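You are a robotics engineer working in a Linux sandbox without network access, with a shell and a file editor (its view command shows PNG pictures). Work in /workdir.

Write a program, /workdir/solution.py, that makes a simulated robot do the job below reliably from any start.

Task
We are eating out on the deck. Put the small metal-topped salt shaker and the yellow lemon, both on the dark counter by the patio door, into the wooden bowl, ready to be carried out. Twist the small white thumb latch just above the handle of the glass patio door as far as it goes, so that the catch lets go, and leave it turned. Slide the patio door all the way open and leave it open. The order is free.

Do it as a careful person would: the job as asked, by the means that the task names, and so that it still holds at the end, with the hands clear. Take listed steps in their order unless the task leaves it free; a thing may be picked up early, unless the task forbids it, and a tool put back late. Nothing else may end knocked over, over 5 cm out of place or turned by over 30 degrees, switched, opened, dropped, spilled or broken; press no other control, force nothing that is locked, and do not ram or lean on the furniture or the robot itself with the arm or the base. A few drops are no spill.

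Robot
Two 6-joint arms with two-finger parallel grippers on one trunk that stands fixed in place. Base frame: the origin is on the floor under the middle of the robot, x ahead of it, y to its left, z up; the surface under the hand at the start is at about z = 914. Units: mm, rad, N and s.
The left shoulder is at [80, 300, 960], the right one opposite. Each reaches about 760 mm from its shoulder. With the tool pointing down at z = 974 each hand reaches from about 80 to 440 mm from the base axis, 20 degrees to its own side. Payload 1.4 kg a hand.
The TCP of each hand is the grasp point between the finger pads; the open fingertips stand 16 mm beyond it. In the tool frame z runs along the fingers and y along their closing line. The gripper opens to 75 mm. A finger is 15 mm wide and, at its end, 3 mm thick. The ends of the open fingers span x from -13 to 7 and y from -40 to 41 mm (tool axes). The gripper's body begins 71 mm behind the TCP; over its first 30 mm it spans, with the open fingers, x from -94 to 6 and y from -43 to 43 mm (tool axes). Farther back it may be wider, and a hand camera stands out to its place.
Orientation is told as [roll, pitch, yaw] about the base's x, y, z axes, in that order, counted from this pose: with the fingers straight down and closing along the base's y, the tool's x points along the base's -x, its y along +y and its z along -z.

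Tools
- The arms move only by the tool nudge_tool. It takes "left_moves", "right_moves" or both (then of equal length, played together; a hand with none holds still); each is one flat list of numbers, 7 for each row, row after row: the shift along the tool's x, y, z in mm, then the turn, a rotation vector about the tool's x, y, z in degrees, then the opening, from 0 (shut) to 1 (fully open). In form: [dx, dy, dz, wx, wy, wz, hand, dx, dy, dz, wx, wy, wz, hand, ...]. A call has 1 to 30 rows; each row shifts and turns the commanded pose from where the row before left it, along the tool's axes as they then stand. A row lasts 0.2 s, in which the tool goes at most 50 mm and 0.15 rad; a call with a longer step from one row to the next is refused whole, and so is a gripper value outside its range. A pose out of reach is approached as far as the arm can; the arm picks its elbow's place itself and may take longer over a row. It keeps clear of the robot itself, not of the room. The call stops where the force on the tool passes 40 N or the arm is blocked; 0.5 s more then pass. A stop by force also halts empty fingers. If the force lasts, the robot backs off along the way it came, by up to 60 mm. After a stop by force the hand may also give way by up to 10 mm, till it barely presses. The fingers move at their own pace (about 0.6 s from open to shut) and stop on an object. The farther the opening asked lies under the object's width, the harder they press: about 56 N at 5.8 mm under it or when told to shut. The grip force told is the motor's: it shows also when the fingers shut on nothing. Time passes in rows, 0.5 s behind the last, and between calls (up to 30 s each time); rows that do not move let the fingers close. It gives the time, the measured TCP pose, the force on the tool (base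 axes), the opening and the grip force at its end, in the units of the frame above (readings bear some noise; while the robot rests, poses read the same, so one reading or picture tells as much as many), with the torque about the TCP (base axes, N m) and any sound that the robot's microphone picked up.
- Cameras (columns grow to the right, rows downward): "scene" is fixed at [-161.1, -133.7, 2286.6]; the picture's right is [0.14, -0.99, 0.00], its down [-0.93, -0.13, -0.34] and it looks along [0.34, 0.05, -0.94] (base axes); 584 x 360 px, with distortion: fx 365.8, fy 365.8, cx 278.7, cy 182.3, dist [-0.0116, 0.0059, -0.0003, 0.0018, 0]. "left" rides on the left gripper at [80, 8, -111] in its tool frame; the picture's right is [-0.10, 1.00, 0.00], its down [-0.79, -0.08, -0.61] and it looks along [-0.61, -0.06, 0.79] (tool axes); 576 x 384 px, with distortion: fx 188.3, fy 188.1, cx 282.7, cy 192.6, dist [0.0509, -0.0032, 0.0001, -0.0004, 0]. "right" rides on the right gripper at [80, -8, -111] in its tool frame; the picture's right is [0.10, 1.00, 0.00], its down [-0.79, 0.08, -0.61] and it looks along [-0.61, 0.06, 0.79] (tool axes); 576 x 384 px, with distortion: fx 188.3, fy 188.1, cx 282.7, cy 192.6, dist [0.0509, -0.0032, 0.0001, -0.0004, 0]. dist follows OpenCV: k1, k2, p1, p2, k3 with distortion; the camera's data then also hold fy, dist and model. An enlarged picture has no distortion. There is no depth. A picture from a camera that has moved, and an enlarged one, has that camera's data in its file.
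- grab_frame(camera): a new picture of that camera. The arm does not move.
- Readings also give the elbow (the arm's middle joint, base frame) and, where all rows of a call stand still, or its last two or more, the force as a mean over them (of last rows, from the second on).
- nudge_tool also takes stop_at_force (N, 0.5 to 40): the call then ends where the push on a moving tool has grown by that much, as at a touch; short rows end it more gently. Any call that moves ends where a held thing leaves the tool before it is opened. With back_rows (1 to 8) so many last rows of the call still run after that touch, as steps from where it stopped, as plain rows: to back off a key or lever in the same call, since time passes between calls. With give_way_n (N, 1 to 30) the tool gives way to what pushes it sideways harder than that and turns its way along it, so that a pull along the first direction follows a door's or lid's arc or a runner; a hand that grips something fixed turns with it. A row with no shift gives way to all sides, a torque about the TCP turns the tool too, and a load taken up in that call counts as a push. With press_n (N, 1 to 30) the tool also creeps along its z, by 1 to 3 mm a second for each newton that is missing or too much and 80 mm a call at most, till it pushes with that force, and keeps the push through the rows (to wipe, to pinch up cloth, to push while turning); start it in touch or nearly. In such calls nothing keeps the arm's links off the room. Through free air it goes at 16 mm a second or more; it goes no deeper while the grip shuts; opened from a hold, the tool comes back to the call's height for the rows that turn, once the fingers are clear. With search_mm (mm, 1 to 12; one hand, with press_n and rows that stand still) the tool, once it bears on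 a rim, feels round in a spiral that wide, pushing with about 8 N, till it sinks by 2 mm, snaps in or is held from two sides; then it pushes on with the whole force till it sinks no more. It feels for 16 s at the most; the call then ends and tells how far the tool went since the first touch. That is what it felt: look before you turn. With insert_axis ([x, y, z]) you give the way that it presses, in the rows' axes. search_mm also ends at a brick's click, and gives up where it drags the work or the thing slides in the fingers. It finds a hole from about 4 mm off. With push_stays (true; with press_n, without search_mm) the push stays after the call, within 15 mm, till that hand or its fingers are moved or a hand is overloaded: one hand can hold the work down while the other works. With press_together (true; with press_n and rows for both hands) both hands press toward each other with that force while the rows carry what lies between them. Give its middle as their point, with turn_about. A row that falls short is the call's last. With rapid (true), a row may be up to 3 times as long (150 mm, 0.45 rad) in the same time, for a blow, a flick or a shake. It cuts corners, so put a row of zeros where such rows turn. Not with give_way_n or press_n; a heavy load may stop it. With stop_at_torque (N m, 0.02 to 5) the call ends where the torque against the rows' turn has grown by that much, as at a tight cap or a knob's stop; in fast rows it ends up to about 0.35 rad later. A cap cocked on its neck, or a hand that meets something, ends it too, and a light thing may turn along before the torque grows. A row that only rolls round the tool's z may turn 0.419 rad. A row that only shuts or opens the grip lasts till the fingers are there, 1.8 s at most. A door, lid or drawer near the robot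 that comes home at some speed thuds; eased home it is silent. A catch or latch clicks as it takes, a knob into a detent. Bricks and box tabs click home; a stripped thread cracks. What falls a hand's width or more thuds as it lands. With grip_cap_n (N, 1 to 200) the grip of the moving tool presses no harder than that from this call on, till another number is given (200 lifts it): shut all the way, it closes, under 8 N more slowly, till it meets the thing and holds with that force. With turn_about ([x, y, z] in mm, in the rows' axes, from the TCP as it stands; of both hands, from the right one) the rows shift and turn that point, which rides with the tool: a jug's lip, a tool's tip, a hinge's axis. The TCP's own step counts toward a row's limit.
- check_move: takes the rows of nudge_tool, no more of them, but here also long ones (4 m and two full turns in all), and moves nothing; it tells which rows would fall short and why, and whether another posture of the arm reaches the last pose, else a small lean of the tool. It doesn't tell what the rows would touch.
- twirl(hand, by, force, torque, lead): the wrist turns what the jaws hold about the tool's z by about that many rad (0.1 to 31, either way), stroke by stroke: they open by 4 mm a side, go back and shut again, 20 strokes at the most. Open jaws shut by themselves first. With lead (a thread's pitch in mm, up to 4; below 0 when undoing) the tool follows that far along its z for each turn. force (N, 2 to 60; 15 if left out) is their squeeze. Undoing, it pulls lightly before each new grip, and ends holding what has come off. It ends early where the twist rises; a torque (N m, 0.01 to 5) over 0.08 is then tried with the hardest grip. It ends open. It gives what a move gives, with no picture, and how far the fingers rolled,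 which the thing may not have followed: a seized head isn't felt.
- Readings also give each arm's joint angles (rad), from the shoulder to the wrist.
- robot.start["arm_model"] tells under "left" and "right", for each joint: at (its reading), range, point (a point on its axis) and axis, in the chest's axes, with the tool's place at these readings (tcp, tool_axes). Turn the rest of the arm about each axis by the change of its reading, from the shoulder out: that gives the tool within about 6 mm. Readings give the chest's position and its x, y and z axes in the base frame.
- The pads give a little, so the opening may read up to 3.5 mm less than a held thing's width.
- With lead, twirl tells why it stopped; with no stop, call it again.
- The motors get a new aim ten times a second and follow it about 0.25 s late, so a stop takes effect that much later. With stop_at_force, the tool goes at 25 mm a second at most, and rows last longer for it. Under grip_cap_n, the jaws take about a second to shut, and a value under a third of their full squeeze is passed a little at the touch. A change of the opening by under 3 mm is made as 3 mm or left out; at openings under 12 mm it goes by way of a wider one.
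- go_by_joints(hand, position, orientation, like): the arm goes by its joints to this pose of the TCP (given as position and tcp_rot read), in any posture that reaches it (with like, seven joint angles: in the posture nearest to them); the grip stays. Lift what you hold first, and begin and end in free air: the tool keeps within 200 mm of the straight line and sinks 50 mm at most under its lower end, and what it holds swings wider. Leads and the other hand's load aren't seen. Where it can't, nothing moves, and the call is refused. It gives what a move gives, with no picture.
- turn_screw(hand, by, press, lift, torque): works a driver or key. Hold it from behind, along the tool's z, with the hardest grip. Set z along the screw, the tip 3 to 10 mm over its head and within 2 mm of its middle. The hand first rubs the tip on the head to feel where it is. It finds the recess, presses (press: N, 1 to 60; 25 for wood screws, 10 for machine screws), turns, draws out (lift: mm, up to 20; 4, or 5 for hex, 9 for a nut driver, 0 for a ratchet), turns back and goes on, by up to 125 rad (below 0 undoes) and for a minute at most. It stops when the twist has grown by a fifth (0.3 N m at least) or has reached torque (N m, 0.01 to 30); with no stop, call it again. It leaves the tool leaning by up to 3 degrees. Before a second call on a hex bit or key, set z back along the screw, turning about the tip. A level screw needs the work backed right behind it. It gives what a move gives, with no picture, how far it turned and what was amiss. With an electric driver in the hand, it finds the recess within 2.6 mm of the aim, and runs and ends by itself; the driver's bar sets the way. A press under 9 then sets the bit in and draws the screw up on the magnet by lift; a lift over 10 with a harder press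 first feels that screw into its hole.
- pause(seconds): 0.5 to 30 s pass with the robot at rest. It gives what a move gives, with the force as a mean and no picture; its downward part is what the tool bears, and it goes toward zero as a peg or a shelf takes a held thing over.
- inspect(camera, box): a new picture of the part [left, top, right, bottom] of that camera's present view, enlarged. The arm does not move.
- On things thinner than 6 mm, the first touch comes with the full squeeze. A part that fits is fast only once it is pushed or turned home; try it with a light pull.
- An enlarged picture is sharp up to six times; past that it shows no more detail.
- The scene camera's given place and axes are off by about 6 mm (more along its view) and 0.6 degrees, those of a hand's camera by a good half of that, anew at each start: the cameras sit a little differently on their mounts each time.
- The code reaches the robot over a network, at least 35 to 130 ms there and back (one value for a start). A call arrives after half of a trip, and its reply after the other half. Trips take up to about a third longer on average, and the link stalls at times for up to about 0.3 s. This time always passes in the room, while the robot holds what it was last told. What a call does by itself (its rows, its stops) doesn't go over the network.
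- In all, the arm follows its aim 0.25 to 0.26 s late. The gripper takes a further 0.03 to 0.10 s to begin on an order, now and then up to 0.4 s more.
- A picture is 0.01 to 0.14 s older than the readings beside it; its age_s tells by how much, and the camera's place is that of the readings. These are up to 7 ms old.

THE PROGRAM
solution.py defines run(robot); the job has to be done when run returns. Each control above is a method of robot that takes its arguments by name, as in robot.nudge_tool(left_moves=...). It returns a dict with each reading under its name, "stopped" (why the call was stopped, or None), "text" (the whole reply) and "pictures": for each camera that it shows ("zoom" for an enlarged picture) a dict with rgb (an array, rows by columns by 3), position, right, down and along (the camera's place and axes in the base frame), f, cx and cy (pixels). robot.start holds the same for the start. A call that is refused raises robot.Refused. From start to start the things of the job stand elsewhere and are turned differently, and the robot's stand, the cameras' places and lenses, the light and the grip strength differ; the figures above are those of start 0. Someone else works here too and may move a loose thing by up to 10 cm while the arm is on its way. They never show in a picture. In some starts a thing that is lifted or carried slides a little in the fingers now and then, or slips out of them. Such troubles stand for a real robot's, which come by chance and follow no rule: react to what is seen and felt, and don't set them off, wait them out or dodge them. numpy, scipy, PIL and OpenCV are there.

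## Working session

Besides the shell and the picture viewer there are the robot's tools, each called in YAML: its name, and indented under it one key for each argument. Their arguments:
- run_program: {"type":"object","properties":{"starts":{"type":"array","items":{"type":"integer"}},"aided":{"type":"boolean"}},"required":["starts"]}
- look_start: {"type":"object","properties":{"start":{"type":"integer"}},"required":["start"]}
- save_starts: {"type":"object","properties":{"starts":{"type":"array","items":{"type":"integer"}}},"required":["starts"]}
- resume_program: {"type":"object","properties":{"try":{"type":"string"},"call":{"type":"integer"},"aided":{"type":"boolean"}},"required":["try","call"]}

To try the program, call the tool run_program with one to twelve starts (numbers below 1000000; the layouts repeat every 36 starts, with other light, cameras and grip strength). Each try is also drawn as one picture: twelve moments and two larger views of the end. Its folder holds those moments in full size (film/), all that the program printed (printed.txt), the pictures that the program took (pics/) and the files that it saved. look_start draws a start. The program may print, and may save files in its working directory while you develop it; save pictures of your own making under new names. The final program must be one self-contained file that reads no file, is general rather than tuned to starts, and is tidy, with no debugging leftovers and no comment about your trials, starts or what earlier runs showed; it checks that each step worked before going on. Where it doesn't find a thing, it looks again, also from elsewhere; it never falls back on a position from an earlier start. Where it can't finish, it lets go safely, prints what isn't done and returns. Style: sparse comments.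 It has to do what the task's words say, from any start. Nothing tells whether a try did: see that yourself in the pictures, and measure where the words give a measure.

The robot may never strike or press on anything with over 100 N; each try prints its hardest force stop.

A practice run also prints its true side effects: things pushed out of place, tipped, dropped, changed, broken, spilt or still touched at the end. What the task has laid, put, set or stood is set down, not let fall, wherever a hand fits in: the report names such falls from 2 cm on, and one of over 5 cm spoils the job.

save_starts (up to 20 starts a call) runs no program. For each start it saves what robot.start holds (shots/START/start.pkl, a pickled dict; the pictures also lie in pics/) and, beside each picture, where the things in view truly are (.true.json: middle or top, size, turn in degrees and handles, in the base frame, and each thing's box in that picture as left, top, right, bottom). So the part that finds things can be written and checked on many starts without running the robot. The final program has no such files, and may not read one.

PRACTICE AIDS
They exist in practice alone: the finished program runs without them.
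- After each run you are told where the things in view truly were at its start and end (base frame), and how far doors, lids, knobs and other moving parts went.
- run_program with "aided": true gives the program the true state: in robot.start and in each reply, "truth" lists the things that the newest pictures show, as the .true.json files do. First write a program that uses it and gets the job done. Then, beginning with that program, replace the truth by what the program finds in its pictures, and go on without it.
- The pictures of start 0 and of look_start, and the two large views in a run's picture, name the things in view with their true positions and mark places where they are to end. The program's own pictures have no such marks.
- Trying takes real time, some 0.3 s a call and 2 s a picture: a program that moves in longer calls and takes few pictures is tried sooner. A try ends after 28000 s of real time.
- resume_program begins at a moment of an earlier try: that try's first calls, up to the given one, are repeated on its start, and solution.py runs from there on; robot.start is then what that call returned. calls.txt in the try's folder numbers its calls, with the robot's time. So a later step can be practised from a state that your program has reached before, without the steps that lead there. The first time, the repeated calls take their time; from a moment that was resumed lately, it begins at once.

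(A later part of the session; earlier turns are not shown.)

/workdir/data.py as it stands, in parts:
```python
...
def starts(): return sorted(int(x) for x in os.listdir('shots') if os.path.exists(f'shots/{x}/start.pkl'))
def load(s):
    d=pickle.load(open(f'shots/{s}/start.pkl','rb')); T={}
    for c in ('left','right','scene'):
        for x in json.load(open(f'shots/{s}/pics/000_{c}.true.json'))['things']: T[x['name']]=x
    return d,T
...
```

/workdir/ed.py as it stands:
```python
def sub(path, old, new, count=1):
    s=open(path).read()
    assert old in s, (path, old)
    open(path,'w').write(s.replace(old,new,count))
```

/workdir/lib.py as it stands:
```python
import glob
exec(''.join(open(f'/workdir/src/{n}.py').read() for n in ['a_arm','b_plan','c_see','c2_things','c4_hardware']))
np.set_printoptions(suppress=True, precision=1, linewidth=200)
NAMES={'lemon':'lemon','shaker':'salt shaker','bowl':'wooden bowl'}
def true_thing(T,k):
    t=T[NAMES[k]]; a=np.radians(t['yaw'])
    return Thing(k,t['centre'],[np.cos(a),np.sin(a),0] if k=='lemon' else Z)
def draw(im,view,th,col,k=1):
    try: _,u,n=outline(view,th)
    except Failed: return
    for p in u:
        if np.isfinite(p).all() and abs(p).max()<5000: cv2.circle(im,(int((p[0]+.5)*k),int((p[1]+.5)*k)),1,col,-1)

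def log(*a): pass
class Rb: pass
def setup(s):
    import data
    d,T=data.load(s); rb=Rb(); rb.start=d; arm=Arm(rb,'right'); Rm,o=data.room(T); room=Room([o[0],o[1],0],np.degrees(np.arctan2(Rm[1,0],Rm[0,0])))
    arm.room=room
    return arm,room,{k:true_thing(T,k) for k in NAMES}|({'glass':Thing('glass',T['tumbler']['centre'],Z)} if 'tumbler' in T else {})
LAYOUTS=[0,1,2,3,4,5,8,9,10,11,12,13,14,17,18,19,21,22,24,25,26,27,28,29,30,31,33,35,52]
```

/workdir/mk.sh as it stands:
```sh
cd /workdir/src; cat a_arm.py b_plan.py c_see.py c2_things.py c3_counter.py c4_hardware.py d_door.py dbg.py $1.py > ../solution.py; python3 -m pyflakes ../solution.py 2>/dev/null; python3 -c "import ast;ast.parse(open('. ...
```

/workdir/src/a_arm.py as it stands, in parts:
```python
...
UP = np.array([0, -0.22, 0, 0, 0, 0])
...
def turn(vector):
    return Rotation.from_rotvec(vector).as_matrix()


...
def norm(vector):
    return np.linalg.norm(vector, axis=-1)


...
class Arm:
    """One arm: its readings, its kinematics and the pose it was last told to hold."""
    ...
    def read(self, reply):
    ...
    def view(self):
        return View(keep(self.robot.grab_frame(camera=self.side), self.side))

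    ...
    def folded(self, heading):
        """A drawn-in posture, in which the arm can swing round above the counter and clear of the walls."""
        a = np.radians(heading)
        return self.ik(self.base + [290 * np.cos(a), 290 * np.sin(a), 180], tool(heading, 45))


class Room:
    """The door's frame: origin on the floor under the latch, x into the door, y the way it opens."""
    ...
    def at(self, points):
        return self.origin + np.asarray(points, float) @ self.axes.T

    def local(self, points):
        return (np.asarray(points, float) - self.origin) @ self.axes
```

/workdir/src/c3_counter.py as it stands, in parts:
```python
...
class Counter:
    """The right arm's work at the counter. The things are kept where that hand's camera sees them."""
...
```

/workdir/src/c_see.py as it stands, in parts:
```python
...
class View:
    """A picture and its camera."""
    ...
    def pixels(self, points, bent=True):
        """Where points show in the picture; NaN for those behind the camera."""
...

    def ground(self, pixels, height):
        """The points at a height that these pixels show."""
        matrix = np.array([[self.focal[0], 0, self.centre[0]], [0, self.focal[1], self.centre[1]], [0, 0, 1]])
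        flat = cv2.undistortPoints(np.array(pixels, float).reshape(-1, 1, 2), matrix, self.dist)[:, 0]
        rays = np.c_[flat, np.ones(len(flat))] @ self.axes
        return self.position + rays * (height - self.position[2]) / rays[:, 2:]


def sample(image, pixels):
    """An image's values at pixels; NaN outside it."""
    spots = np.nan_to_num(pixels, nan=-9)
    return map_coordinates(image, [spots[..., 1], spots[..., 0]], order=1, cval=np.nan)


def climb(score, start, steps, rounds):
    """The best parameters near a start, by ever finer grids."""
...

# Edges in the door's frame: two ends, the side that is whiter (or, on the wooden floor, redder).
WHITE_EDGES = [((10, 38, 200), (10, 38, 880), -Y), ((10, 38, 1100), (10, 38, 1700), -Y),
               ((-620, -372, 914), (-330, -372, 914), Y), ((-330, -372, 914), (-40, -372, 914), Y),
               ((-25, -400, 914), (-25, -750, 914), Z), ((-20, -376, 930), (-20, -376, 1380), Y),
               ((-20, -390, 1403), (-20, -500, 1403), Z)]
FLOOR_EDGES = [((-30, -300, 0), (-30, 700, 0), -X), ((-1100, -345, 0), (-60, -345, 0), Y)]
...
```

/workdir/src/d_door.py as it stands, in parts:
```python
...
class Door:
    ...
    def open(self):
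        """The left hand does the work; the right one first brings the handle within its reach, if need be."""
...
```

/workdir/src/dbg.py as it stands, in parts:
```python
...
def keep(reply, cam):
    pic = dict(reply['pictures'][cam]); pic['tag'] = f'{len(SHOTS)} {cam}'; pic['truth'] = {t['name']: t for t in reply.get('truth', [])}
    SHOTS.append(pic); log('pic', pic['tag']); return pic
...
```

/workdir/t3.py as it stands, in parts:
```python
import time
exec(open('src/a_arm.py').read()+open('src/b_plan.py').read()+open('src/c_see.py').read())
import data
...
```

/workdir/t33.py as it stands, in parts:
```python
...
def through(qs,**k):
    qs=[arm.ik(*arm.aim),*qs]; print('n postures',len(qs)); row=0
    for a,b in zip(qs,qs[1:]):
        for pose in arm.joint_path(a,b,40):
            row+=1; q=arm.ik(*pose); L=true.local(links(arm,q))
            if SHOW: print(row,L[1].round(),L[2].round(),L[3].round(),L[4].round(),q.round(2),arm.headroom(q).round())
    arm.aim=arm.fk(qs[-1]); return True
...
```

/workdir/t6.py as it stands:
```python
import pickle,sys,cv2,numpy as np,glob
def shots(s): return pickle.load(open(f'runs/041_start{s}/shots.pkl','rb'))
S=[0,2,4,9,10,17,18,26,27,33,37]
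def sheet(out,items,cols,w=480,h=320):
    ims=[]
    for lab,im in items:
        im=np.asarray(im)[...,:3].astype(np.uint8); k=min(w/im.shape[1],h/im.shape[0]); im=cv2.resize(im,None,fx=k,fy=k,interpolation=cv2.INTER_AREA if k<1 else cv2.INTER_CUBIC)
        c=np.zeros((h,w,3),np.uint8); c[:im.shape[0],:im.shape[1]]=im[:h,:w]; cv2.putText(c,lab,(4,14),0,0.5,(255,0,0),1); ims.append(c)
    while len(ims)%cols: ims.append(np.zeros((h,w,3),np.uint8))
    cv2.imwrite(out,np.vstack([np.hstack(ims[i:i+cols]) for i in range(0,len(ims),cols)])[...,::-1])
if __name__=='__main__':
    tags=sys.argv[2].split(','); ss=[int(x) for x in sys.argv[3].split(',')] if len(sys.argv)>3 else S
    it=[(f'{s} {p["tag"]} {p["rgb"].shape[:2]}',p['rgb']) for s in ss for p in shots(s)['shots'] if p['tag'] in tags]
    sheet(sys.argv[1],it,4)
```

View /workdir/v/a.png

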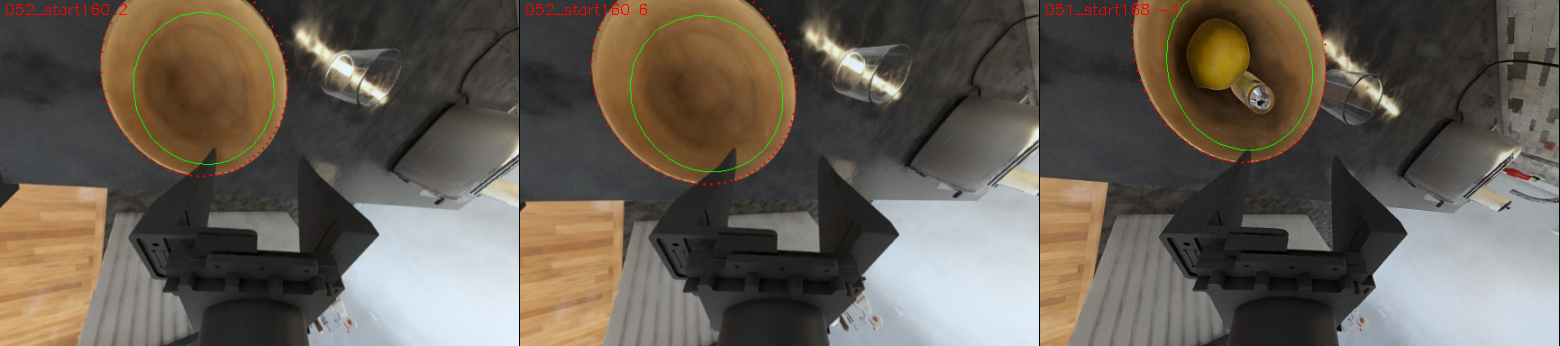

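```bash
cd /workdir; cat > t35.py <<'E'
from lib import *
import data,sys
from t6 import sheet
it=[]
for s in map(int,sys.argv[1:]):
  for cam in ('left','right'):
    arm,room,things=setup(s); d,T=data.load(s); v=View(d['pictures'][cam]); im=np.uint8(np.clip(v.rgb,0,255)).copy()
    for a,b,_ in WHITE_EDGES+FLOOR_EDGES:
        for p in v.pixels(room.at(np.linspace(a,b,14))):
            if np.isfinite(p).all() and abs(p).max()<3000: cv2.circle(im,(int(p[0]+.5),int(p[1]+.5)),2,(255,0,0),-1)
    it.append((str(s),im))
  print(s,d['left_position'],d['right_position'],room.origin,room.heading)
sheet('v/a.png',it,4,400,266)
E
python3 t35.py 1062 1034 1071 1044 1025 172; python3 - <<'E'
import sys; sys.path.insert(0,'/workdir')
import os; os.chdir('/workdir')
from lib import *
import data,collections
c=collections.Counter()
for s in data.starts():
    arm,room,th=setup(s); d,T=data.load(s)
    c[(tuple(room.origin[:2].round(-1)),round(room.heading),tuple(np.round(d['right_position'],-1)),tuple(np.round(d['left_position'],-1)))]+=1
for k,v in sorted(c.items()): print([tuple(float(a) for a in x) if isinstance(x,tuple) else x for x in k],v)
E
```

```text
1062 [398.3, 297.6, 885.0] [170.6, -537.3, 983.9] [670. -94.   0.] -0.0
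1034 [396.9, 298.8, 885.2] [159.6, -540.1, 988.0] [570. -94.   0.] -0.0
1071 [397.3, 299.5, 885.7] [398.1, -300.6, 884.7] [670. -94.   0.] -0.0
1044 [397.2, 302.2, 885.3] [160.3, -536.4, 980.0] [620. -94.   0.] -0.0
1025 [398.0, 299.8, 884.3] [300.7, -245.7, 884.1] [540.4 406.9   0. ] 45.0
172 [399.9, 299.6, 893.8] [159.7, -541.0, 984.7] [ 620. -144.    0.] -0.0
[(540.0, 410.0), 45, (300.0, -250.0, 880.0), (400.0, 300.0, 880.0)] 4
[(540.0, 410.0), 45, (300.0, -250.0, 880.0), (400.0, 300.0, 890.0)] 2
[(570.0, -90.0), 0, (160.0, -540.0, 980.0), (400.0, 300.0, 880.0)] 1
[(570.0, -90.0), 0, (160.0, -540.0, 980.0), (400.0, 300.0, 890.0)] 1
[(570.0, -90.0), 0, (160.0, -540.0, 990.0), (400.0, 300.0, 880.0)] 1
[(570.0, -90.0), 0, (160.0, -540.0, 990.0), (400.0, 300.0, 890.0)] 1
[(620.0, -140.0), 0, (160.0, -540.0, 980.0), (400.0, 300.0, 890.0)] 7
[(620.0, -90.0), 0, (160.0, -540.0, 980.0), (400.0, 300.0, 890.0)] 4
[(620.0, -90.0), 0, (400.0, -300.0, 880.0), (400.0, 300.0, 890.0)] 3
[(670.0, -140.0), 0, (160.0, -540.0, 980.0), (400.0, 300.0, 890.0)] 5
[(670.0, -140.0), 0, (160.0, -540.0, 990.0), (400.0, 300.0, 890.0)] 1
[(670.0, -140.0), 0, (400.0, -300.0, 880.0), (400.0, 300.0, 880.0)] 3
[(670.0, -90.0), 0, (100.0, -550.0, 980.0), (400.0, 300.0, 890.0)] 1
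[(670.0, -90.0), 0, (100.0, -550.0, 990.0), (400.0, 300.0, 880.0)] 1
[(670.0, -90.0), 0, (100.0, -550.0, 990.0), (400.0, 300.0, 890.0)] 4
[(670.0, -90.0), 0, (170.0, -540.0, 980.0), (390.0, 300.0, 890.0)] 2
[(670.0, -90.0), 0, (170.0, -540.0, 980.0), (400.0, 300.0, 880.0)] 1
[(670.0, -90.0), 0, (170.0, -540.0, 980.0), (400.0, 300.0, 890.0)] 8
[(670.0, -90.0), 0, (170.0, -540.0, 990.0), (400.0, 300.0, 890.0)] 1
[(670.0, -90.0), 0, (170.0, -530.0, 980.0), (390.0, 300.0, 890.0)] 1
[(670.0, -90.0), 0, (180.0, -540.0, 980.0), (400.0, 300.0, 890.0)] 1
[(670.0, -90.0), 0, (180.0, -530.0, 980.0), (390.0, 300.0, 890.0)] 1
[(670.0, -90.0), 0, (180.0, -530.0, 990.0), (390.0, 300.0, 890.0)] 1
[(670.0, -90.0), 0, (400.0, -300.0, 880.0), (400.0, 300.0, 880.0)] 2
[(670.0, -90.0), 0, (400.0, -300.0, 880.0), (400.0, 300.0, 890.0)] 9
[(670.0, -90.0), 0, (400.0, -300.0, 890.0), (400.0, 300.0, 890.0)] 1
[(670.0, -40.0), 0, (130.0, -550.0, 990.0), (400.0, 300.0, 880.0)] 1
[(670.0, -40.0), 0, (130.0, -550.0, 990.0), (400.0, 300.0, 890.0)] 2
[(720.0, -140.0), 0, (100.0, -640.0, 990.0), (400.0, 300.0, 890.0)] 1
[(720.0, -140.0), 0, (110.0, -640.0, 990.0), (400.0, 300.0, 890.0)] 1
[(720.0, -140.0), 0, (170.0, -540.0, 980.0), (400.0, 300.0, 880.0)] 1
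[(720.0, -140.0), 0, (170.0, -540.0, 980.0), (400.0, 300.0, 890.0)] 11
[(720.0, -140.0), 0, (390.0, -300.0, 880.0), (400.0, 300.0, 890.0)] 2
[(720.0, -140.0), 0, (390.0, -300.0, 890.0), (400.0, 300.0, 890.0)] 1
[(720.0, -140.0), 0, (400.0, -300.0, 880.0), (390.0, 300.0, 890.0)] 3
[(720.0, -140.0), 0, (400.0, -300.0, 880.0), (400.0, 300.0, 890.0)] 2
[(720.0, -140.0), 0, (400.0, -300.0, 890.0), (390.0, 300.0, 890.0)] 1
[(720.0, -140.0), 0, (400.0, -300.0, 890.0), (400.0, 300.0, 890.0)] 1
```

View /workdir/v/a.png

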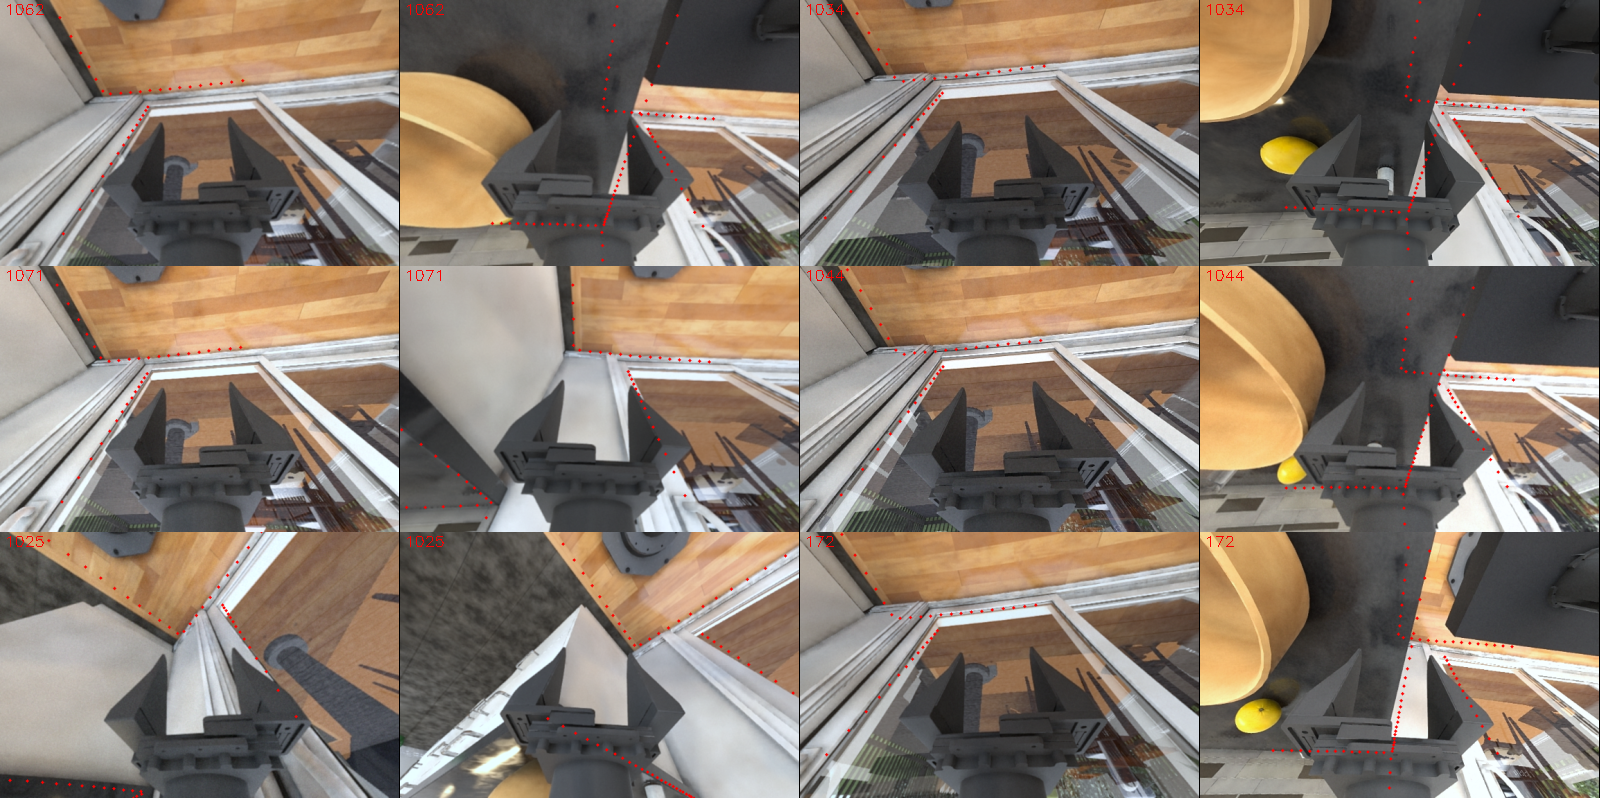

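```bash
cd /workdir; cat > e4.py <<'E'
s=open('src/c_see.py').read()
i=s.index("# Edges in the door's frame")
s=s[:i]+'''# Edges in the door's frame: two ends and the side that is whiter (or, on the wooden floor, redder).
WHITE_EDGES = [((10, 38, 200), (10, 38, 880), -Y), ((10, 38, 1100), (10, 38, 1700), -Y),
               ((-620, -372, 914), (-330, -372, 914), Y), ((-330, -372, 914), (-40, -372, 914), Y),
               ((-25, -400, 914), (-25, -750, 914), Z), ((-20, -376, 930), (-20, -376, 1380), Y),
               ((-20, -390, 1403), (-20, -500, 1403), Z),
               ((-360, -510, 1378), (-360, -900, 1378), Z), ((-350, -497, 1378), (-30, -497, 1378), Z)]
FLOOR_EDGES = [((-30, -300, 0), (-30, 700, 0), -X), ((-1100, -345, 0), (-60, -345, 0), Y)]


def room_match(view, poses, reach, slack):
    """How well a picture fits the room at each pose (x, y, heading), within a reach in mm and a slack in rad."""
    white = view.rgb.min(-1) / np.percentile(view.rgb.min(-1), 88)
    red = (view.rgb[..., 0] - view.rgb[..., 2]) / (view.rgb[..., 0] + 40)
    axes, steps = np.swapaxes(turn(np.radians(poses[:, 2:]) * Z), 1, 2), []
    for image, edges in (white, WHITE_EDGES), (red, FLOOR_EDGES):
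        points = np.concatenate([np.linspace(a, b, 14) for a, b, _ in edges]) @ axes + poses[:, None] * [1, 1, 0]
        sides = np.repeat([side for *_, side in edges], 14, axis=0) @ axes
        sides *= np.maximum(reach, slack * norm(points - view.position))[..., None]
        image = cv2.GaussianBlur(image, (0, 0), 0.3 + reach / 16)
        more, less = [sample(image, view.pixels(points + way * sides)) for way in (1, -1)]
        steps.append(np.nan_to_num(np.clip((more - less) / 0.3, -1, 1)))
    return np.hstack(steps).mean(-1)


def find_room(scene, hands):
    """The door's frame and the match's worth. The hands' cameras rule out mistakes; the scene camera is the more exact."""
    def scorer(reach):
        return lambda poses: room_match(scene, poses, reach, 0) + sum(room_match(view, poses, reach, SLACK) for view in hands)

    poses = np.stack(np.meshgrid(np.arange(300, 950, 30.0), np.arange(-600, 700, 30.0), np.arange(-70, 71, 4.0)), -1).reshape(-1, 3)
    rough = np.concatenate([scorer(28)(part) for part in np.array_split(poses, 20)])
    fits = [climb(scorer(18), pose, [12, 12, 1.5], 2)[0] for pose in poses[np.argsort(-rough)[:12]]]
    pose, score = max((climb(scorer(8), pose, [5, 5, 0.6], 4) for pose in fits), key=lambda fit: fit[1])
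    return Room(pose * [1, 1, 0], pose[2]), score
SLACK=0.06
'''
open('src/c_see.py','w').write(s)
E
python3 e4.py; cat > t34.py <<'E'
from lib import *
import data,os,sys,time
from multiprocessing import Pool
def one(s):
    d,T=data.load(s); Rm,org=data.room(T)
    v=View(d['pictures']['scene']); H=[View(d['pictures'][k]) for k in ('left','right')]; room=Room(org*[1,1,0],np.degrees(np.arctan2(Rm[1,0],Rm[0,0])))
    t=time.time(); r,sc=find_room(v,H); c=room.local(v.position); pose=np.array([[*r.origin[:2],r.heading]])
    return (s,*c,*room.local(r.origin)[:2],r.heading-room.heading,room_match(v,pose,8,0)[0],*[room_match(h,pose,8,SLACK)[0] for h in H],time.time()-t,sc)
cv2.setNumThreads(1)
with Pool(2) as P: rows=np.array(P.map(one,data.starts()))
np.save('v/rooms.npy',rows); e=norm(rows[:,4:6])
for r in list(rows[np.argsort(-e)][:10])+list(rows[np.argsort(rows[:,-1])][:6]): print(int(r[0]),r[1:4].round(),r[4:6].round(),r[6].round(1),[round(float(x),2) for x in r[7:]])
print(len(rows), np.percentile(e,[50,90]), rows[:,4:7].mean(0), rows[:,4:7].std(0))
E
export OMP_NUM_THREADS=1; time python3 t34.py
```

```text
37 [-188.  815. 2074.] [ 149. -150.] -21.7 [0.29, 0.11, 0.13, 10.13, 0.52]
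170 [-235. 1101. 1786.] [146. -75.] -66.7 [0.34, 0.13, 0.05, 9.87, 0.52]
1018 [-547.  446. 2275.] [ 53. -29.] -3.9 [0.39, 0.2, 0.17, 9.64, 0.76]
1010 [-1240.  -891.  2014.] [-41. -19.] 0.1 [0.41, 0.18, 0.14, 10.05, 0.73]
1034 [-204. 1067. 1830.] [-1. 43.] -0.6 [0.23, 0.15, 0.18, 9.43, 0.56]
27 [-560.  290. 2309.] [-23.  33.] 0.2 [0.55, 0.18, 0.15, 9.6, 0.89]
1032 [-355. 1296. 2116.] [-11.  37.] 0.2 [0.44, 0.15, 0.05, 9.92, 0.63]
13 [-720.  293. 2241.] [39. -5.] -0.4 [0.73, 0.19, 0.19, 9.67, 1.11]
1046 [-805. -909. 1717.] [-30. -10.] 0.5 [0.44, 0.16, 0.16, 9.76, 0.77]
1029 [-1634.  -100.  2001.] [-22. -17.] -0.6 [0.64, 0.19, 0.22, 9.39, 1.04]
172 [-565. -622. 2124.] [-7. -7.] -0.7 [0.2, 0.09, 0.23, 9.75, 0.52]
170 [-235. 1101. 1786.] [146. -75.] -66.7 [0.34, 0.13, 0.05, 9.87, 0.52]
37 [-188.  815. 2074.] [ 149. -150.] -21.7 [0.29, 0.11, 0.13, 10.13, 0.52]
1034 [-204. 1067. 1830.] [-1. 43.] -0.6 [0.23, 0.15, 0.18, 9.43, 0.56]
1062 [-688. -709. 2008.] [6. 4.] 1.1 [0.28, 0.19, 0.15, 11.12, 0.61]
1068 [-606. 1244. 2133.] [ -2. -22.] 0.1 [0.47, 0.09, 0.07, 9.09, 0.63]
94 [13.35 27.57] [ 5.12 -2.64 -0.74] [24.9  20.82  7.24]
real	7m54.082s
user	14m1.796s
sys	1m7.609s
```

```bash
cd /workdir; cat > e4.py <<'E'
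s=open('src/c_see.py').read()
i=s.index("def room_match")
s=s[:i]+'''def room_matcher(view, reach, slack, count):
    """A function that counts the room's edges that a picture shows at each pose (x, y, heading), within a reach or a slack in rad."""
    def match(poses):
        axes, total = np.swapaxes(turn(np.radians(poses[:, 2:]) * Z), 1, 2), 0
        for image, edges in layers:
            points = np.concatenate([np.linspace(a, b, count) for a, b, _ in edges]) @ axes + poses[:, None] * [1, 1, 0]
            sides = np.repeat([side for *_, side in edges], count, axis=0) @ axes
            sides *= np.maximum(reach, slack * norm(points - view.position))[..., None]
            more, less = [sample(image, view.pixels(points + way * sides)) for way in (1, -1)]
            total += np.nan_to_num(np.clip((more - less) / 0.3, -1, 1)).sum(-1) / count
        return total

    white = view.rgb.min(-1) / np.percentile(view.rgb.min(-1), 88)
    red = (view.rgb[..., 0] - view.rgb[..., 2]) / (view.rgb[..., 0] + 40)
    layers = [(cv2.GaussianBlur(image, (0, 0), 0.3 + reach / 16), edges) for image, edges in ((white, WHITE_EDGES), (red, FLOOR_EDGES))]
    return match


def find_room(scene, hands, weight=2.5):
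    """The door's frame and the match's worth. The hands' cameras rule out mistakes; the scene camera is the more exact."""
    def scorer(reach, count, weight):
        matchers = [room_matcher(scene, reach, 0, count)] + [room_matcher(view, reach, 0.06, count) for view in hands]
        return lambda poses: np.array([1] + [weight] * len(hands)) @ [match(poses) for match in matchers]

    poses = np.stack(np.meshgrid(np.arange(300, 950, 35.0), np.arange(-600, 700, 35.0), np.arange(-70, 71, 5.0)), -1).reshape(-1, 3)
    rough = np.concatenate(list(map(scorer(30, 5, weight), np.array_split(poses, 20))))
    pose, score = max((climb(scorer(18, 10, weight), pose, [12, 12, 1.5], 2) for pose in poses[np.argsort(-rough)[:12]]), key=lambda fit: fit[1])
    pose, _ = climb(scorer(8, 14, 0.5), pose, [7, 7, 0.8], 4)
    find_room.info=poses,rough
    return Room(pose * [1, 1, 0], pose[2]), score
'''
open('src/c_see.py','w').write(s)
E
python3 e4.py; cat > t34.py <<'E'
from lib import *
import data,os,sys,time
from multiprocessing import Pool
def one(s):
    d,T=data.load(s); Rm,org=data.room(T)
    v=View(d['pictures']['scene']); H=[View(d['pictures'][k]) for k in ('left','right')]; room=Room(org*[1,1,0],np.degrees(np.arctan2(Rm[1,0],Rm[0,0])))
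    t=time.time(); r,sc=find_room(v,H); c=room.local(v.position); pose=np.array([[*r.origin[:2],r.heading]])
    poses,rough=find_room.info; far=(norm(poses[:,:2]-org[:2])>90)|(abs(poses[:,2]-room.heading)>12)
    return (s,*c,*room.local(r.origin)[:2],r.heading-room.heading,room_matcher(v,8,0,14)(pose)[0],*[room_matcher(h,8,0.06,14)(pose)[0] for h in H],time.time()-t,sc,rough[far].max(),rough[~far].max()-rough[far].max())
cv2.setNumThreads(1)
with Pool(2) as P: rows=np.array(P.map(one,data.starts()))
np.save('v/rooms.npy',rows); e=norm(rows[:,4:6])
for r in list(rows[np.argsort(-e)][:10])+list(rows[np.argsort(rows[:,-1])][:10]): print(int(r[0]),r[1:4].round(),r[4:6].round(),r[6].round(1),[round(float(x),1) for x in r[7:]])
print(len(rows), np.percentile(e,[50,90]), rows[:,4:7].mean(0), rows[:,4:7].std(0), np.sort(rows[:,-3])[:10])
E
export OMP_NUM_THREADS=1; time python3 t34.py
```

```text
172 [-565. -622. 2124.] [ 241. -181.] -26.0 [2.1, 1.5, 1.9, 1.9, 11.4, 11.2, 0.6]
37 [-188.  815. 2074.] [-96. -14.] 3.3 [1.6, 1.6, 1.8, 1.9, 12.5, 12.0, -0.9]
1034 [-204. 1067. 1830.] [-7. 66.] 0.1 [3.6, 1.7, 1.4, 2.1, 12.1, 11.1, 1.2]
1018 [-547.  446. 2275.] [ 52. -29.] -3.8 [4.3, 2.1, 1.9, 1.8, 15.5, 12.8, 2.3]
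1068 [-606. 1244. 2133.] [-51. -24.] 6.4 [3.0, 1.5, 1.0, 2.0, 11.7, 10.6, 1.1]
1044 [-856. -901. 2288.] [42. 36.] 7.1 [3.4, 1.2, 2.3, 2.0, 14.2, 10.2, 1.6]
170 [-235. 1101. 1786.] [17. 36.] 0.7 [3.0, 2.0, 1.0, 1.8, 12.1, 10.3, 1.0]
1032 [-355. 1296. 2116.] [-11.  38.] 0.3 [4.8, 1.6, 0.5, 2.0, 12.0, 11.1, -1.2]
27 [-560.  290. 2309.] [-22.  32.] 0.2 [6.0, 2.0, 1.7, 1.9, 16.7, 10.8, 4.6]
26 [-612. -312. 2249.] [39. -0.] 4.4 [3.4, 1.8, 2.3, 1.9, 15.4, 10.2, 3.4]
1032 [-355. 1296. 2116.] [-11.  38.] 0.3 [4.8, 1.6, 0.5, 2.0, 12.0, 11.1, -1.2]
37 [-188.  815. 2074.] [-96. -14.] 3.3 [1.6, 1.6, 1.8, 1.9, 12.5, 12.0, -0.9]
24 [-723.   65. 2276.] [5. 4.] -0.4 [7.4, 1.8, 0.3, 1.9, 14.3, 13.7, -0.2]
1065 [-1093.  -885.  2130.] [15. -2.] 0.3 [4.7, 1.2, 1.8, 2.0, 12.7, 11.3, -0.2]
1009 [-602. -190. 2285.] [-16.   2.] 1.2 [6.9, 1.3, 1.0, 1.8, 16.7, 14.0, 0.2]
1060 [-540.  453. 2251.] [ 7. -6.] -0.8 [6.7, 1.5, 0.4, 1.9, 12.8, 10.5, 0.4]
172 [-565. -622. 2124.] [ 241. -181.] -26.0 [2.1, 1.5, 1.9, 1.9, 11.4, 11.2, 0.6]
52 [-528.  212. 2310.] [2. 3.] -0.4 [6.9, 1.9, 0.2, 1.9, 11.4, 9.8, 0.7]
1013 [-1141.  -833.  2117.] [-17.  -8.] 1.1 [4.1, 1.4, 1.8, 1.8, 14.2, 13.0, 0.9]
170 [-235. 1101. 1786.] [17. 36.] 0.7 [3.0, 2.0, 1.0, 1.8, 12.1, 10.3, 1.0]
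94 [13.12 39.41] [ 4.72 -1.23  0.1 ] [30.7  23.55  3.  ] [11.36 11.41 11.72 12.01 12.05 12.07 12.22 12.49 12.49 12.65]
real	1m33.204s
user	2m52.090s
sys	0m6.648s
```

```bash
cd /workdir; cat > e4.py <<'E'
s=open('src/c_see.py').read()
i=s.index("def room_matcher")
s=s[:i]+'''def room_matcher(view, reach, slack, count):
    """A function that counts the room's edges that a picture shows, for stands of the robot in it (x, y, the door's heading)."""
    def match(stands):
        axes, total = np.swapaxes(turn(np.radians(stands[:, 2:]) * Z), 1, 2), 0
        for image, edges in layers:
            points = (np.concatenate([np.linspace(a, b, count) for a, b, _ in edges]) - stands[:, None] * [1, 1, 0]) @ axes
            sides = np.repeat([side for *_, side in edges], count, axis=0) @ axes
            sides *= np.maximum(reach, slack * norm(points - view.position))[..., None]
            more, less = [sample(image, view.pixels(points + way * sides)) for way in (1, -1)]
            total += np.nan_to_num(np.clip((more - less) / 0.3, -1, 1)).sum(-1) / count
        return total

    white = view.rgb.min(-1) / np.percentile(view.rgb.min(-1), 88)
    red = (view.rgb[..., 0] - view.rgb[..., 2]) / (view.rgb[..., 0] + 40)
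    layers = [(cv2.GaussianBlur(image, (0, 0), 0.3 + reach / 16), edges) for image, edges in ((white, WHITE_EDGES), (red, FLOOR_EDGES))]
    return match


def find_room(scene, hands, weight=1.5):
    """The door's frame and the match's worth. The hands' cameras rule out mistakes; the scene camera is the more exact."""
    def scorer(reach, count, weight):
        matchers = [room_matcher(scene, reach, 0, count)] + [room_matcher(view, reach, 0.06, count) for view in hands]
        return lambda stands: np.array([1] + [weight] * len(hands)) @ [match(stands) for match in matchers]

    stands = np.stack(np.meshgrid(np.arange(-820, -440, 25.0), np.arange(-80, 300, 25.0), np.arange(-90, 91, 3.0)), -1).reshape(-1, 3)
    rough = np.concatenate(list(map(scorer(28, 6, weight), np.array_split(stands, 20))))
    stand, score = max((climb(scorer(18, 10, weight), stand, [10, 10, 1.2], 2) for stand in stands[np.argsort(-rough)[:12]]), key=lambda fit: fit[1])
    stand, _ = climb(scorer(8, 14, 0.5), stand, [7, 7, 0.8], 4)
    find_room.info=stands,rough
    return Room(turn(np.radians(stand[2]) * Z) @ (stand * [-1, -1, 0]), stand[2]), score
'''
open('src/c_see.py','w').write(s)
E
python3 e4.py; sed -i 's/pose=np.array(\[\[\*r.origin\[:2\],r.heading\]\])/pose=np.array([[*r.local([0,0,0])[:2],r.heading]])/; s/norm(poses\[:,:2\]-org\[:2\])>90/norm(poses[:,:2]-room.local([0,0,0])[:2])>90/; s/find_room(v,H)/find_room(v,H,float(sys.argv[1]))/' t34.py; export OMP_NUM_THREADS=1; python3 t34.py 1; python3 t34.py 0
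```

```text
37 [-188.  815. 2074.] [ 149. -150.] -21.6 [3.2, 1.2, 1.3, 1.5, 6.9, 6.3, 0.9]
1034 [-204. 1067. 1830.] [-8. 66.] 0.1 [3.6, 1.7, 1.3, 1.5, 7.2, 6.3, 0.6]
1062 [-688. -709. 2008.] [49. 40.] 7.8 [2.5, 1.6, 2.1, 1.6, 6.8, 5.9, 0.6]
1044 [-856. -901. 2288.] [42. 35.] 7.1 [3.4, 1.2, 2.3, 1.6, 8.1, 7.1, 0.8]
1010 [-1240.  -891.  2014.] [-41. -19.] 0.0 [4.5, 2.0, 1.6, 1.6, 8.9, 6.4, 2.2]
27 [-560.  290. 2309.] [-24.  33.] 0.3 [6.1, 2.0, 1.7, 1.7, 10.5, 7.3, 2.8]
170 [-235. 1101. 1786.] [17. 37.] 0.9 [3.0, 2.0, 1.0, 1.6, 7.3, 6.5, -0.1]
1032 [-355. 1296. 2116.] [-11.  38.] 0.3 [4.8, 1.6, 0.5, 1.6, 9.0, 6.4, 2.2]
13 [-720.  293. 2241.] [35. -2.] -0.2 [8.0, 2.1, 2.1, 1.5, 13.2, 9.8, 3.1]
1046 [-805. -909. 1717.] [-31. -11.] 0.6 [4.9, 1.8, 1.8, 1.6, 8.6, 7.4, 1.4]
170 [-235. 1101. 1786.] [17. 37.] 0.9 [3.0, 2.0, 1.0, 1.6, 7.3, 6.5, -0.1]
1013 [-1141.  -833.  2117.] [-17.  -7.] 1.2 [4.1, 1.4, 1.8, 1.6, 8.2, 7.3, 0.4]
1062 [-688. -709. 2008.] [49. 40.] 7.8 [2.5, 1.6, 2.1, 1.6, 6.8, 5.9, 0.6]
1034 [-204. 1067. 1830.] [-8. 66.] 0.1 [3.6, 1.7, 1.3, 1.5, 7.2, 6.3, 0.6]
1044 [-856. -901. 2288.] [42. 35.] 7.1 [3.4, 1.2, 2.3, 1.6, 8.1, 7.1, 0.8]
1058 [-791.  -70. 2226.] [-9. 11.] 2.5 [5.9, 2.2, 1.4, 1.6, 11.6, 11.2, 0.8]
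37 [-188.  815. 2074.] [ 149. -150.] -21.6 [3.2, 1.2, 1.3, 1.5, 6.9, 6.3, 0.9]
52 [-528.  212. 2310.] [3. 1.] -0.6 [6.9, 1.9, 0.2, 1.5, 8.8, 7.5, 0.9]
1024 [-743. -168. 2235.] [-6. -9.] 0.7 [7.3, 0.7, 0.5, 1.5, 10.1, 9.2, 1.0]
1039 [-809.   48. 2259.] [-13.   9.] 0.1 [7.3, 1.1, 2.2, 1.6, 11.7, 10.0, 1.3]
94 [12.28 31.11] [ 4.58 -0.51  0.11] [20.27 21.18  2.54] [6.29 6.8  6.94 7.17 7.28 8.06 8.25 8.32 8.45 8.64]
1034 [-204. 1067. 1830.] [-422. -403.] -84.9 [2.6, 0.5, 0.1, 1.6, 4.0, 4.1, -0.6]
1044 [-856. -901. 2288.] [167. 158.] 27.7 [3.4, -0.0, 0.9, 1.5, 4.6, 5.1, -0.4]
170 [-235. 1101. 1786.] [ 177. -146.] -21.4 [3.3, 1.0, 1.3, 1.5, 4.1, 4.3, -0.3]
172 [-565. -622. 2124.] [ -20. -148.] 0.1 [2.9, 0.3, -0.0, 1.5, 3.8, 3.4, -0.0]
1062 [-688. -709. 2008.] [143.  -1.] 0.5 [2.9, 0.9, -0.6, 1.5, 4.4, 3.8, -0.4]
1010 [-1240.  -891.  2014.] [-41. -19.] 0.0 [4.5, 2.0, 1.6, 1.5, 5.3, 4.0, 1.4]
1032 [-355. 1296. 2116.] [-11.  38.] 0.2 [4.8, 1.6, 0.5, 1.5, 6.9, 5.5, 0.8]
27 [-560.  290. 2309.] [-22.  32.] 0.1 [6.0, 2.0, 1.7, 1.5, 6.9, 5.1, 1.7]
13 [-720.  293. 2241.] [36. -3.] -0.2 [8.0, 2.1, 2.1, 1.5, 9.2, 7.6, 1.3]
1046 [-805. -909. 1717.] [-30. -10.] 0.5 [4.9, 1.8, 1.8, 1.5, 5.0, 4.5, 0.7]
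1034 [-204. 1067. 1830.] [-422. -403.] -84.9 [2.6, 0.5, 0.1, 1.6, 4.0, 4.1, -0.6]
1044 [-856. -901. 2288.] [167. 158.] 27.7 [3.4, -0.0, 0.9, 1.5, 4.6, 5.1, -0.4]
1062 [-688. -709. 2008.] [143.  -1.] 0.5 [2.9, 0.9, -0.6, 1.5, 4.4, 3.8, -0.4]
170 [-235. 1101. 1786.] [ 177. -146.] -21.4 [3.3, 1.0, 1.3, 1.5, 4.1, 4.3, -0.3]
1071 [-849. -755. 1884.] [-0.  7.] 1.1 [3.6, 2.0, 1.5, 1.7, 4.7, 4.7, -0.1]
172 [-565. -622. 2124.] [ -20. -148.] 0.1 [2.9, 0.3, -0.0, 1.5, 3.8, 3.4, -0.0]
1029 [-1634.  -100.  2001.] [-22. -18.] -0.7 [7.0, 2.1, 2.3, 1.4, 7.3, 7.0, 0.1]
37 [-188.  815. 2074.] [  6. -31.] -0.3 [4.3, 1.6, -0.5, 1.5, 5.5, 5.0, 0.3]
33 [-1232.  -944.  1929.] [10. -6.] 0.7 [4.4, 2.1, 2.8, 1.5, 4.4, 3.3, 0.4]
1013 [-1141.  -833.  2117.] [-17.  -7.] 1.3 [4.1, 1.4, 1.8, 1.5, 4.4, 3.6, 0.5]
94 [11.98 31.56] [ 2.75 -7.03 -0.68] [53.72 50.24  9.46] [3.83 3.97 4.11 4.37 4.39 4.42 4.58 4.73 4.97 5.31]
```

```bash
cd /workdir; cp src/c_see.py src/c_see_edges.py; cat > e4.py <<'E'
s=open('src/c_see.py').read()
i=s.index("# Edges in the door's frame")
s=s[:i]+'''# Flat surfaces in the door's frame: two opposite corners and their look.
SURFACES = [((-1800, -345, 0), (-30, 1300, 0), 'wood'), ((-1400, -2000, 0), (-600, -345, 0), 'dark'),
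            ((-640, -1500, 914), (-25, -374, 914), 'dark'), ((-620, -374, 60), (-25, -374, 890), 'white'),
            ((-10, -376, 0), (-10, -80, 2400), 'white'), ((10, -100, 0), (10, 38, 2400), 'white'),
            ((12, 38, 0), (12, 720, 110), 'white'), ((-30, -345, 0), (12, 1300, 0), 'white'),
            ((12, 38, 110), (12, 720, 2000), 'glass'), ((-20, -1500, 914), (-20, -376, 1403), 'tiles'),
            ((-360, -497, 1378), (-20, -497, 2400), 'white'), ((-360, -1500, 1378), (-360, -497, 2400), 'white')]


def room_matcher(view, spacing, in_hand):
    """A function that tells how well a picture fits stands of the robot in the room (x, y, the door's heading)."""
    def match(stands):
        axes = turn(np.radians(stands[:, 2:]) * Z)
        eyes, ways = np.float32(view.position @ axes + stands * [1, 1, 0])[:, None], np.float32(rays @ axes)
        nearest, fit = np.full(ways.shape[:2], np.inf, np.float32), np.zeros(ways.shape[:2])
        for low, high, look in SURFACES:
            flat, *others = np.argsort(np.subtract(high, low))
            depth = (low[flat] - eyes[..., flat]) / ways[..., flat]
            hit = (depth > 0) & (depth < nearest)
            for axis in others:
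                place = eyes[..., axis] + depth * ways[..., axis]
                hit &= (place > low[axis]) & (place < high[axis])
            nearest, fit = np.where(hit, depth, nearest), np.where(hit, looks[look], fit)
        return fit.mean(-1)

    columns, rows = np.meshgrid(*[np.arange(spacing // 2, size, spacing) for size in view.size])
    free = (rows < 0.4 * view.size[1]) | (abs(columns / view.size[0] - 0.5) > 0.28) | (not in_hand)
    rays = view.rays(np.c_[columns[free], rows[free]])
    rgb = cv2.GaussianBlur(view.rgb, (0, 0), spacing / 6)[rows[free], columns[free]]
    light = rgb.min(-1) / np.percentile(view.rgb.min(-1), 92)
    wood = np.clip(((rgb[:, 0] - rgb[:, 2]) / (rgb[:, 0] + 40) - 0.15) / 0.15, 0, 1)
    white, dark = np.clip((light - 0.35) / 0.25, 0, 1) * (1 - wood), np.clip((0.55 - light) / 0.2, 0, 1) * (1 - wood)
    looks = {'wood': 2 * wood - 1 + 0.7 * dark, 'white': 2 * white - 1 + 0.3 * dark, 'dark': 1.6 * dark - 1,
             'glass': 0.4 - 1.0 * white, 'tiles': 0.4 - wood - np.clip(light - 0.7, 0, 0.3) * 3}
    return match


def find_room(scene, hands, weight=1.0):
    """The door's frame and the match's worth. The hands' cameras rule out mistakes; the scene camera is the more exact."""
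    def scorer(spacing, weight):
        matchers = [room_matcher(view, spacing, view is not scene) for view in (scene, *hands)]
        return lambda stands: np.average([match(stands) for match in matchers], axis=0, weights=[1] + [weight] * len(hands))

    stands = np.stack(np.meshgrid(np.arange(-850, -420, 50.0), np.arange(-100, 330, 50.0), np.arange(-90, 91, 6.0)), -1).reshape(-1, 3)
    rough = np.concatenate(list(map(scorer(20, weight), np.array_split(stands, 20))))
    stand, score = max((climb(scorer(14, weight), stand, [20, 20, 2.4], 2) for stand in stands[np.argsort(-rough)[:4]]), key=lambda fit: fit[1])
    stand, _ = climb(scorer(5, FINE), stand, [14, 14, 1.6], 4)
    find_room.info=stands,rough
    return Room(turn(np.radians(stand[2]) * Z) @ (stand * [-1, -1, 0]), stand[2]), score
FINE=0.15
'''
s=s.replace('''    def ground(self, pixels, height):
        """The points at a height that these pixels show."""
''','''    def rays(self, pixels):
''').replace('''        rays = np.c_[flat, np.ones(len(flat))] @ self.axes
''','''        return np.c_[flat, np.ones(len(flat))] @ self.axes

    def ground(self, pixels, height):
        """The points at a height that these pixels show."""
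        rays = self.rays(pixels)
''')
open('src/c_see.py','w').write(s)
E
python3 e4.py; sed -i 's/room_matcher(v,8,0,14)(pose)\[0\],\*\[room_matcher(h,8,0.06,14)(pose)\[0\] for h in H\]/room_matcher(v,8,False)(pose)[0],*[room_matcher(h,8,True)(pose)[0] for h in H]/; s/round(float(x),1)/round(float(x),2)/' t34.py; export OMP_NUM_THREADS=1; time python3 t34.py 1
```

```text
28 [-678. -258. 2274.] [-19. 195.] 2.1 [0.4, 0.36, -0.17, 1.18, 0.22, 0.21, -0.01]
172 [-565. -622. 2124.] [-48. 180.] 3.2 [0.35, 0.42, -0.15, 1.12, 0.23, 0.2, -0.02]
1072 [-661. -205. 2290.] [-28. 173.] 1.5 [0.41, 0.37, -0.16, 1.02, 0.23, 0.22, -0.01]
1022 [-328.  442. 2270.] [-60. 129.] 8.2 [0.21, 0.45, -0.09, 1.05, 0.23, 0.21, 0.01]
1070 [-442. -361. 2258.] [  4. 123.] -4.1 [0.42, 0.42, 0.13, 1.02, 0.33, 0.31, -0.02]
1065 [-1093.  -885.  2130.] [ 20. 114.] -1.4 [0.33, 0.53, -0.09, 1.07, 0.27, 0.26, -0.02]
170 [-235. 1101. 1786.] [13. 91.] 2.0 [0.15, 0.42, 0.07, 1.06, 0.22, 0.22, -0.02]
1032 [-355. 1296. 2116.] [-25.  83.] -1.2 [0.14, 0.49, -0.05, 1.04, 0.21, 0.2, -0.02]
1044 [-856. -901. 2288.] [41. 50.] -2.3 [0.41, 0.48, -0.14, 1.08, 0.27, 0.26, -0.02]
37 [-188.  815. 2074.] [46. 41.] -3.1 [0.13, 0.57, -0.04, 1.05, 0.24, 0.22, -0.02]
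1060 [-540.  453. 2251.] [-7. 43.] -4.5 [0.29, 0.56, 0.0, 1.16, 0.29, 0.28, -0.04]
26 [-612. -312. 2249.] [30. 37.] -2.5 [0.43, 0.43, 0.02, 1.15, 0.31, 0.31, -0.03]
52 [-528.  212. 2310.] [-2.  9.] -4.6 [0.4, 0.52, -0.13, 1.06, 0.29, 0.27, -0.03]
1024 [-743. -168. 2235.] [17.  3.] -6.8 [0.4, 0.54, -0.08, 1.07, 0.31, 0.29, -0.03]
1013 [-1141.  -833.  2117.] [ 9. 61.] -2.5 [0.35, 0.55, 0.01, 1.08, 0.32, 0.31, -0.03]
170 [-235. 1101. 1786.] [13. 91.] 2.0 [0.15, 0.42, 0.07, 1.06, 0.22, 0.22, -0.02]
18 [-975. -600. 1925.] [32. 29.] -4.4 [0.35, 0.58, -0.09, 1.1, 0.3, 0.29, -0.02]
172 [-565. -622. 2124.] [-48. 180.] 3.2 [0.35, 0.42, -0.15, 1.12, 0.23, 0.2, -0.02]
1034 [-204. 1067. 1830.] [ 0. 50.] 0.1 [0.16, 0.43, 0.05, 0.99, 0.23, 0.22, -0.02]
1032 [-355. 1296. 2116.] [-25.  83.] -1.2 [0.14, 0.49, -0.05, 1.04, 0.21, 0.2, -0.02]
94 [17.64 61.97] [ 1.39 20.07 -0.81] [19.62 40.44  2.34] [0.21 0.21 0.22 0.22 0.22 0.22 0.22 0.23 0.23 0.23]
real	0m53.467s
user	1m39.715s
sys	0m3.697s
```

```bash
cd /workdir; cat > e5.py <<'E'
from ed import sub
sub('src/c_see.py',"""    rays = view.rays(np.c_[columns[free], rows[free]])
""","""    stand = abs(view.ground(np.c_[columns.ravel(), rows.ravel()], 890)[:, :2] - [20, 0]) < [150, 440]
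    free &= ~stand.all(-1).reshape(free.shape) | in_hand
    rays = view.rays(np.c_[columns[free], rows[free]])
""")
E
python3 e5.py; sed -i "s/for k in ('left','right')\]/for k in ('left',)]/" t34.py; export OMP_NUM_THREADS=1; time python3 t34.py 1
cat > src/x19.py <<'E'


def job(robot):
    left, right = Arm(robot, 'left'), Arm(robot, 'right')
    for k in ('scene', 'left', 'right'): keep(robot.start, k)
    for arm in (right, left):
        arm.through([arm.q + 1.5 * UP, arm.folded(np.degrees(arm.q[0])), arm.folded(-15 if arm is right else -10)])
    keep(robot.grab_frame(camera='left'), 'left'); keep(robot.grab_frame(camera='right'), 'right')
E
sh mk.sh x19
```

```text
1022 [-328.  442. 2270.] [-49. 121.] 3.0 [0.2, 0.49, 0.74, 0.38, 0.36, 0.01]
1068 [-606. 1244. 2133.] [ 94. -49.] -0.7 [0.23, 0.53, 0.78, 0.41, 0.38, -0.01]
1034 [-204. 1067. 1830.] [102.  10.] 5.0 [0.16, 0.46, 0.77, 0.32, 0.3, 0.01]
170 [-235. 1101. 1786.] [93.  4.] 2.4 [0.17, 0.45, 0.73, 0.32, 0.3, 0.01]
37 [-188.  815. 2074.] [81. 42.] 0.3 [0.14, 0.56, 0.75, 0.37, 0.34, 0.0]
53 [-318.  551. 2218.] [-70.  27.] 7.2 [0.2, 0.44, 0.8, 0.33, 0.3, 0.02]
172 [-565. -622. 2124.] [-5. 55.] 0.7 [0.4, 0.38, 0.77, 0.41, 0.38, 0.01]
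1057 [-372.  440. 2266.] [17. 40.] -2.3 [0.19, 0.56, 0.79, 0.39, 0.38, -0.01]
1044 [-856. -901. 2288.] [32. 26.] -1.6 [0.44, 0.49, 0.81, 0.47, 0.46, -0.0]
27 [-560.  290. 2309.] [-23.  28.] -0.1 [0.43, 0.53, 0.76, 0.51, 0.48, -0.0]
1021 [-598.   25. 2286.] [-4. -0.] -2.1 [0.49, 0.57, 0.73, 0.54, 0.53, -0.01]
1055 [-697.  135. 2283.] [ 0. 12.] 0.0 [0.49, 0.52, 0.72, 0.51, 0.49, -0.01]
1057 [-372.  440. 2266.] [17. 40.] -2.3 [0.19, 0.56, 0.79, 0.39, 0.38, -0.01]
1045 [-683.   69. 2292.] [11. 10.] -0.2 [0.5, 0.58, 0.75, 0.55, 0.51, -0.01]
1068 [-606. 1244. 2133.] [ 94. -49.] -0.7 [0.23, 0.53, 0.78, 0.41, 0.38, -0.01]
125 [-371.  574. 2209.] [ 9. -0.] 1.1 [0.21, 0.46, 0.77, 0.35, 0.33, -0.0]
26 [-612. -312. 2249.] [ -0. -11.] 0.3 [0.5, 0.38, 0.79, 0.45, 0.44, -0.0]
1044 [-856. -901. 2288.] [32. 26.] -1.6 [0.44, 0.49, 0.81, 0.47, 0.46, -0.0]
27 [-560.  290. 2309.] [-23.  28.] -0.1 [0.43, 0.53, 0.76, 0.51, 0.48, -0.0]
1029 [-1634.  -100.  2001.] [-14. -19.] -0.4 [0.33, 0.47, 0.79, 0.42, 0.4, -0.0]
94 [13.5  36.16] [7.65 4.49 0.08] [22.95 18.29  1.19] [0.32 0.32 0.33 0.35 0.37 0.37 0.38 0.39 0.41 0.41]
real	0m37.487s
user	1m9.312s
sys	0m3.243s
```

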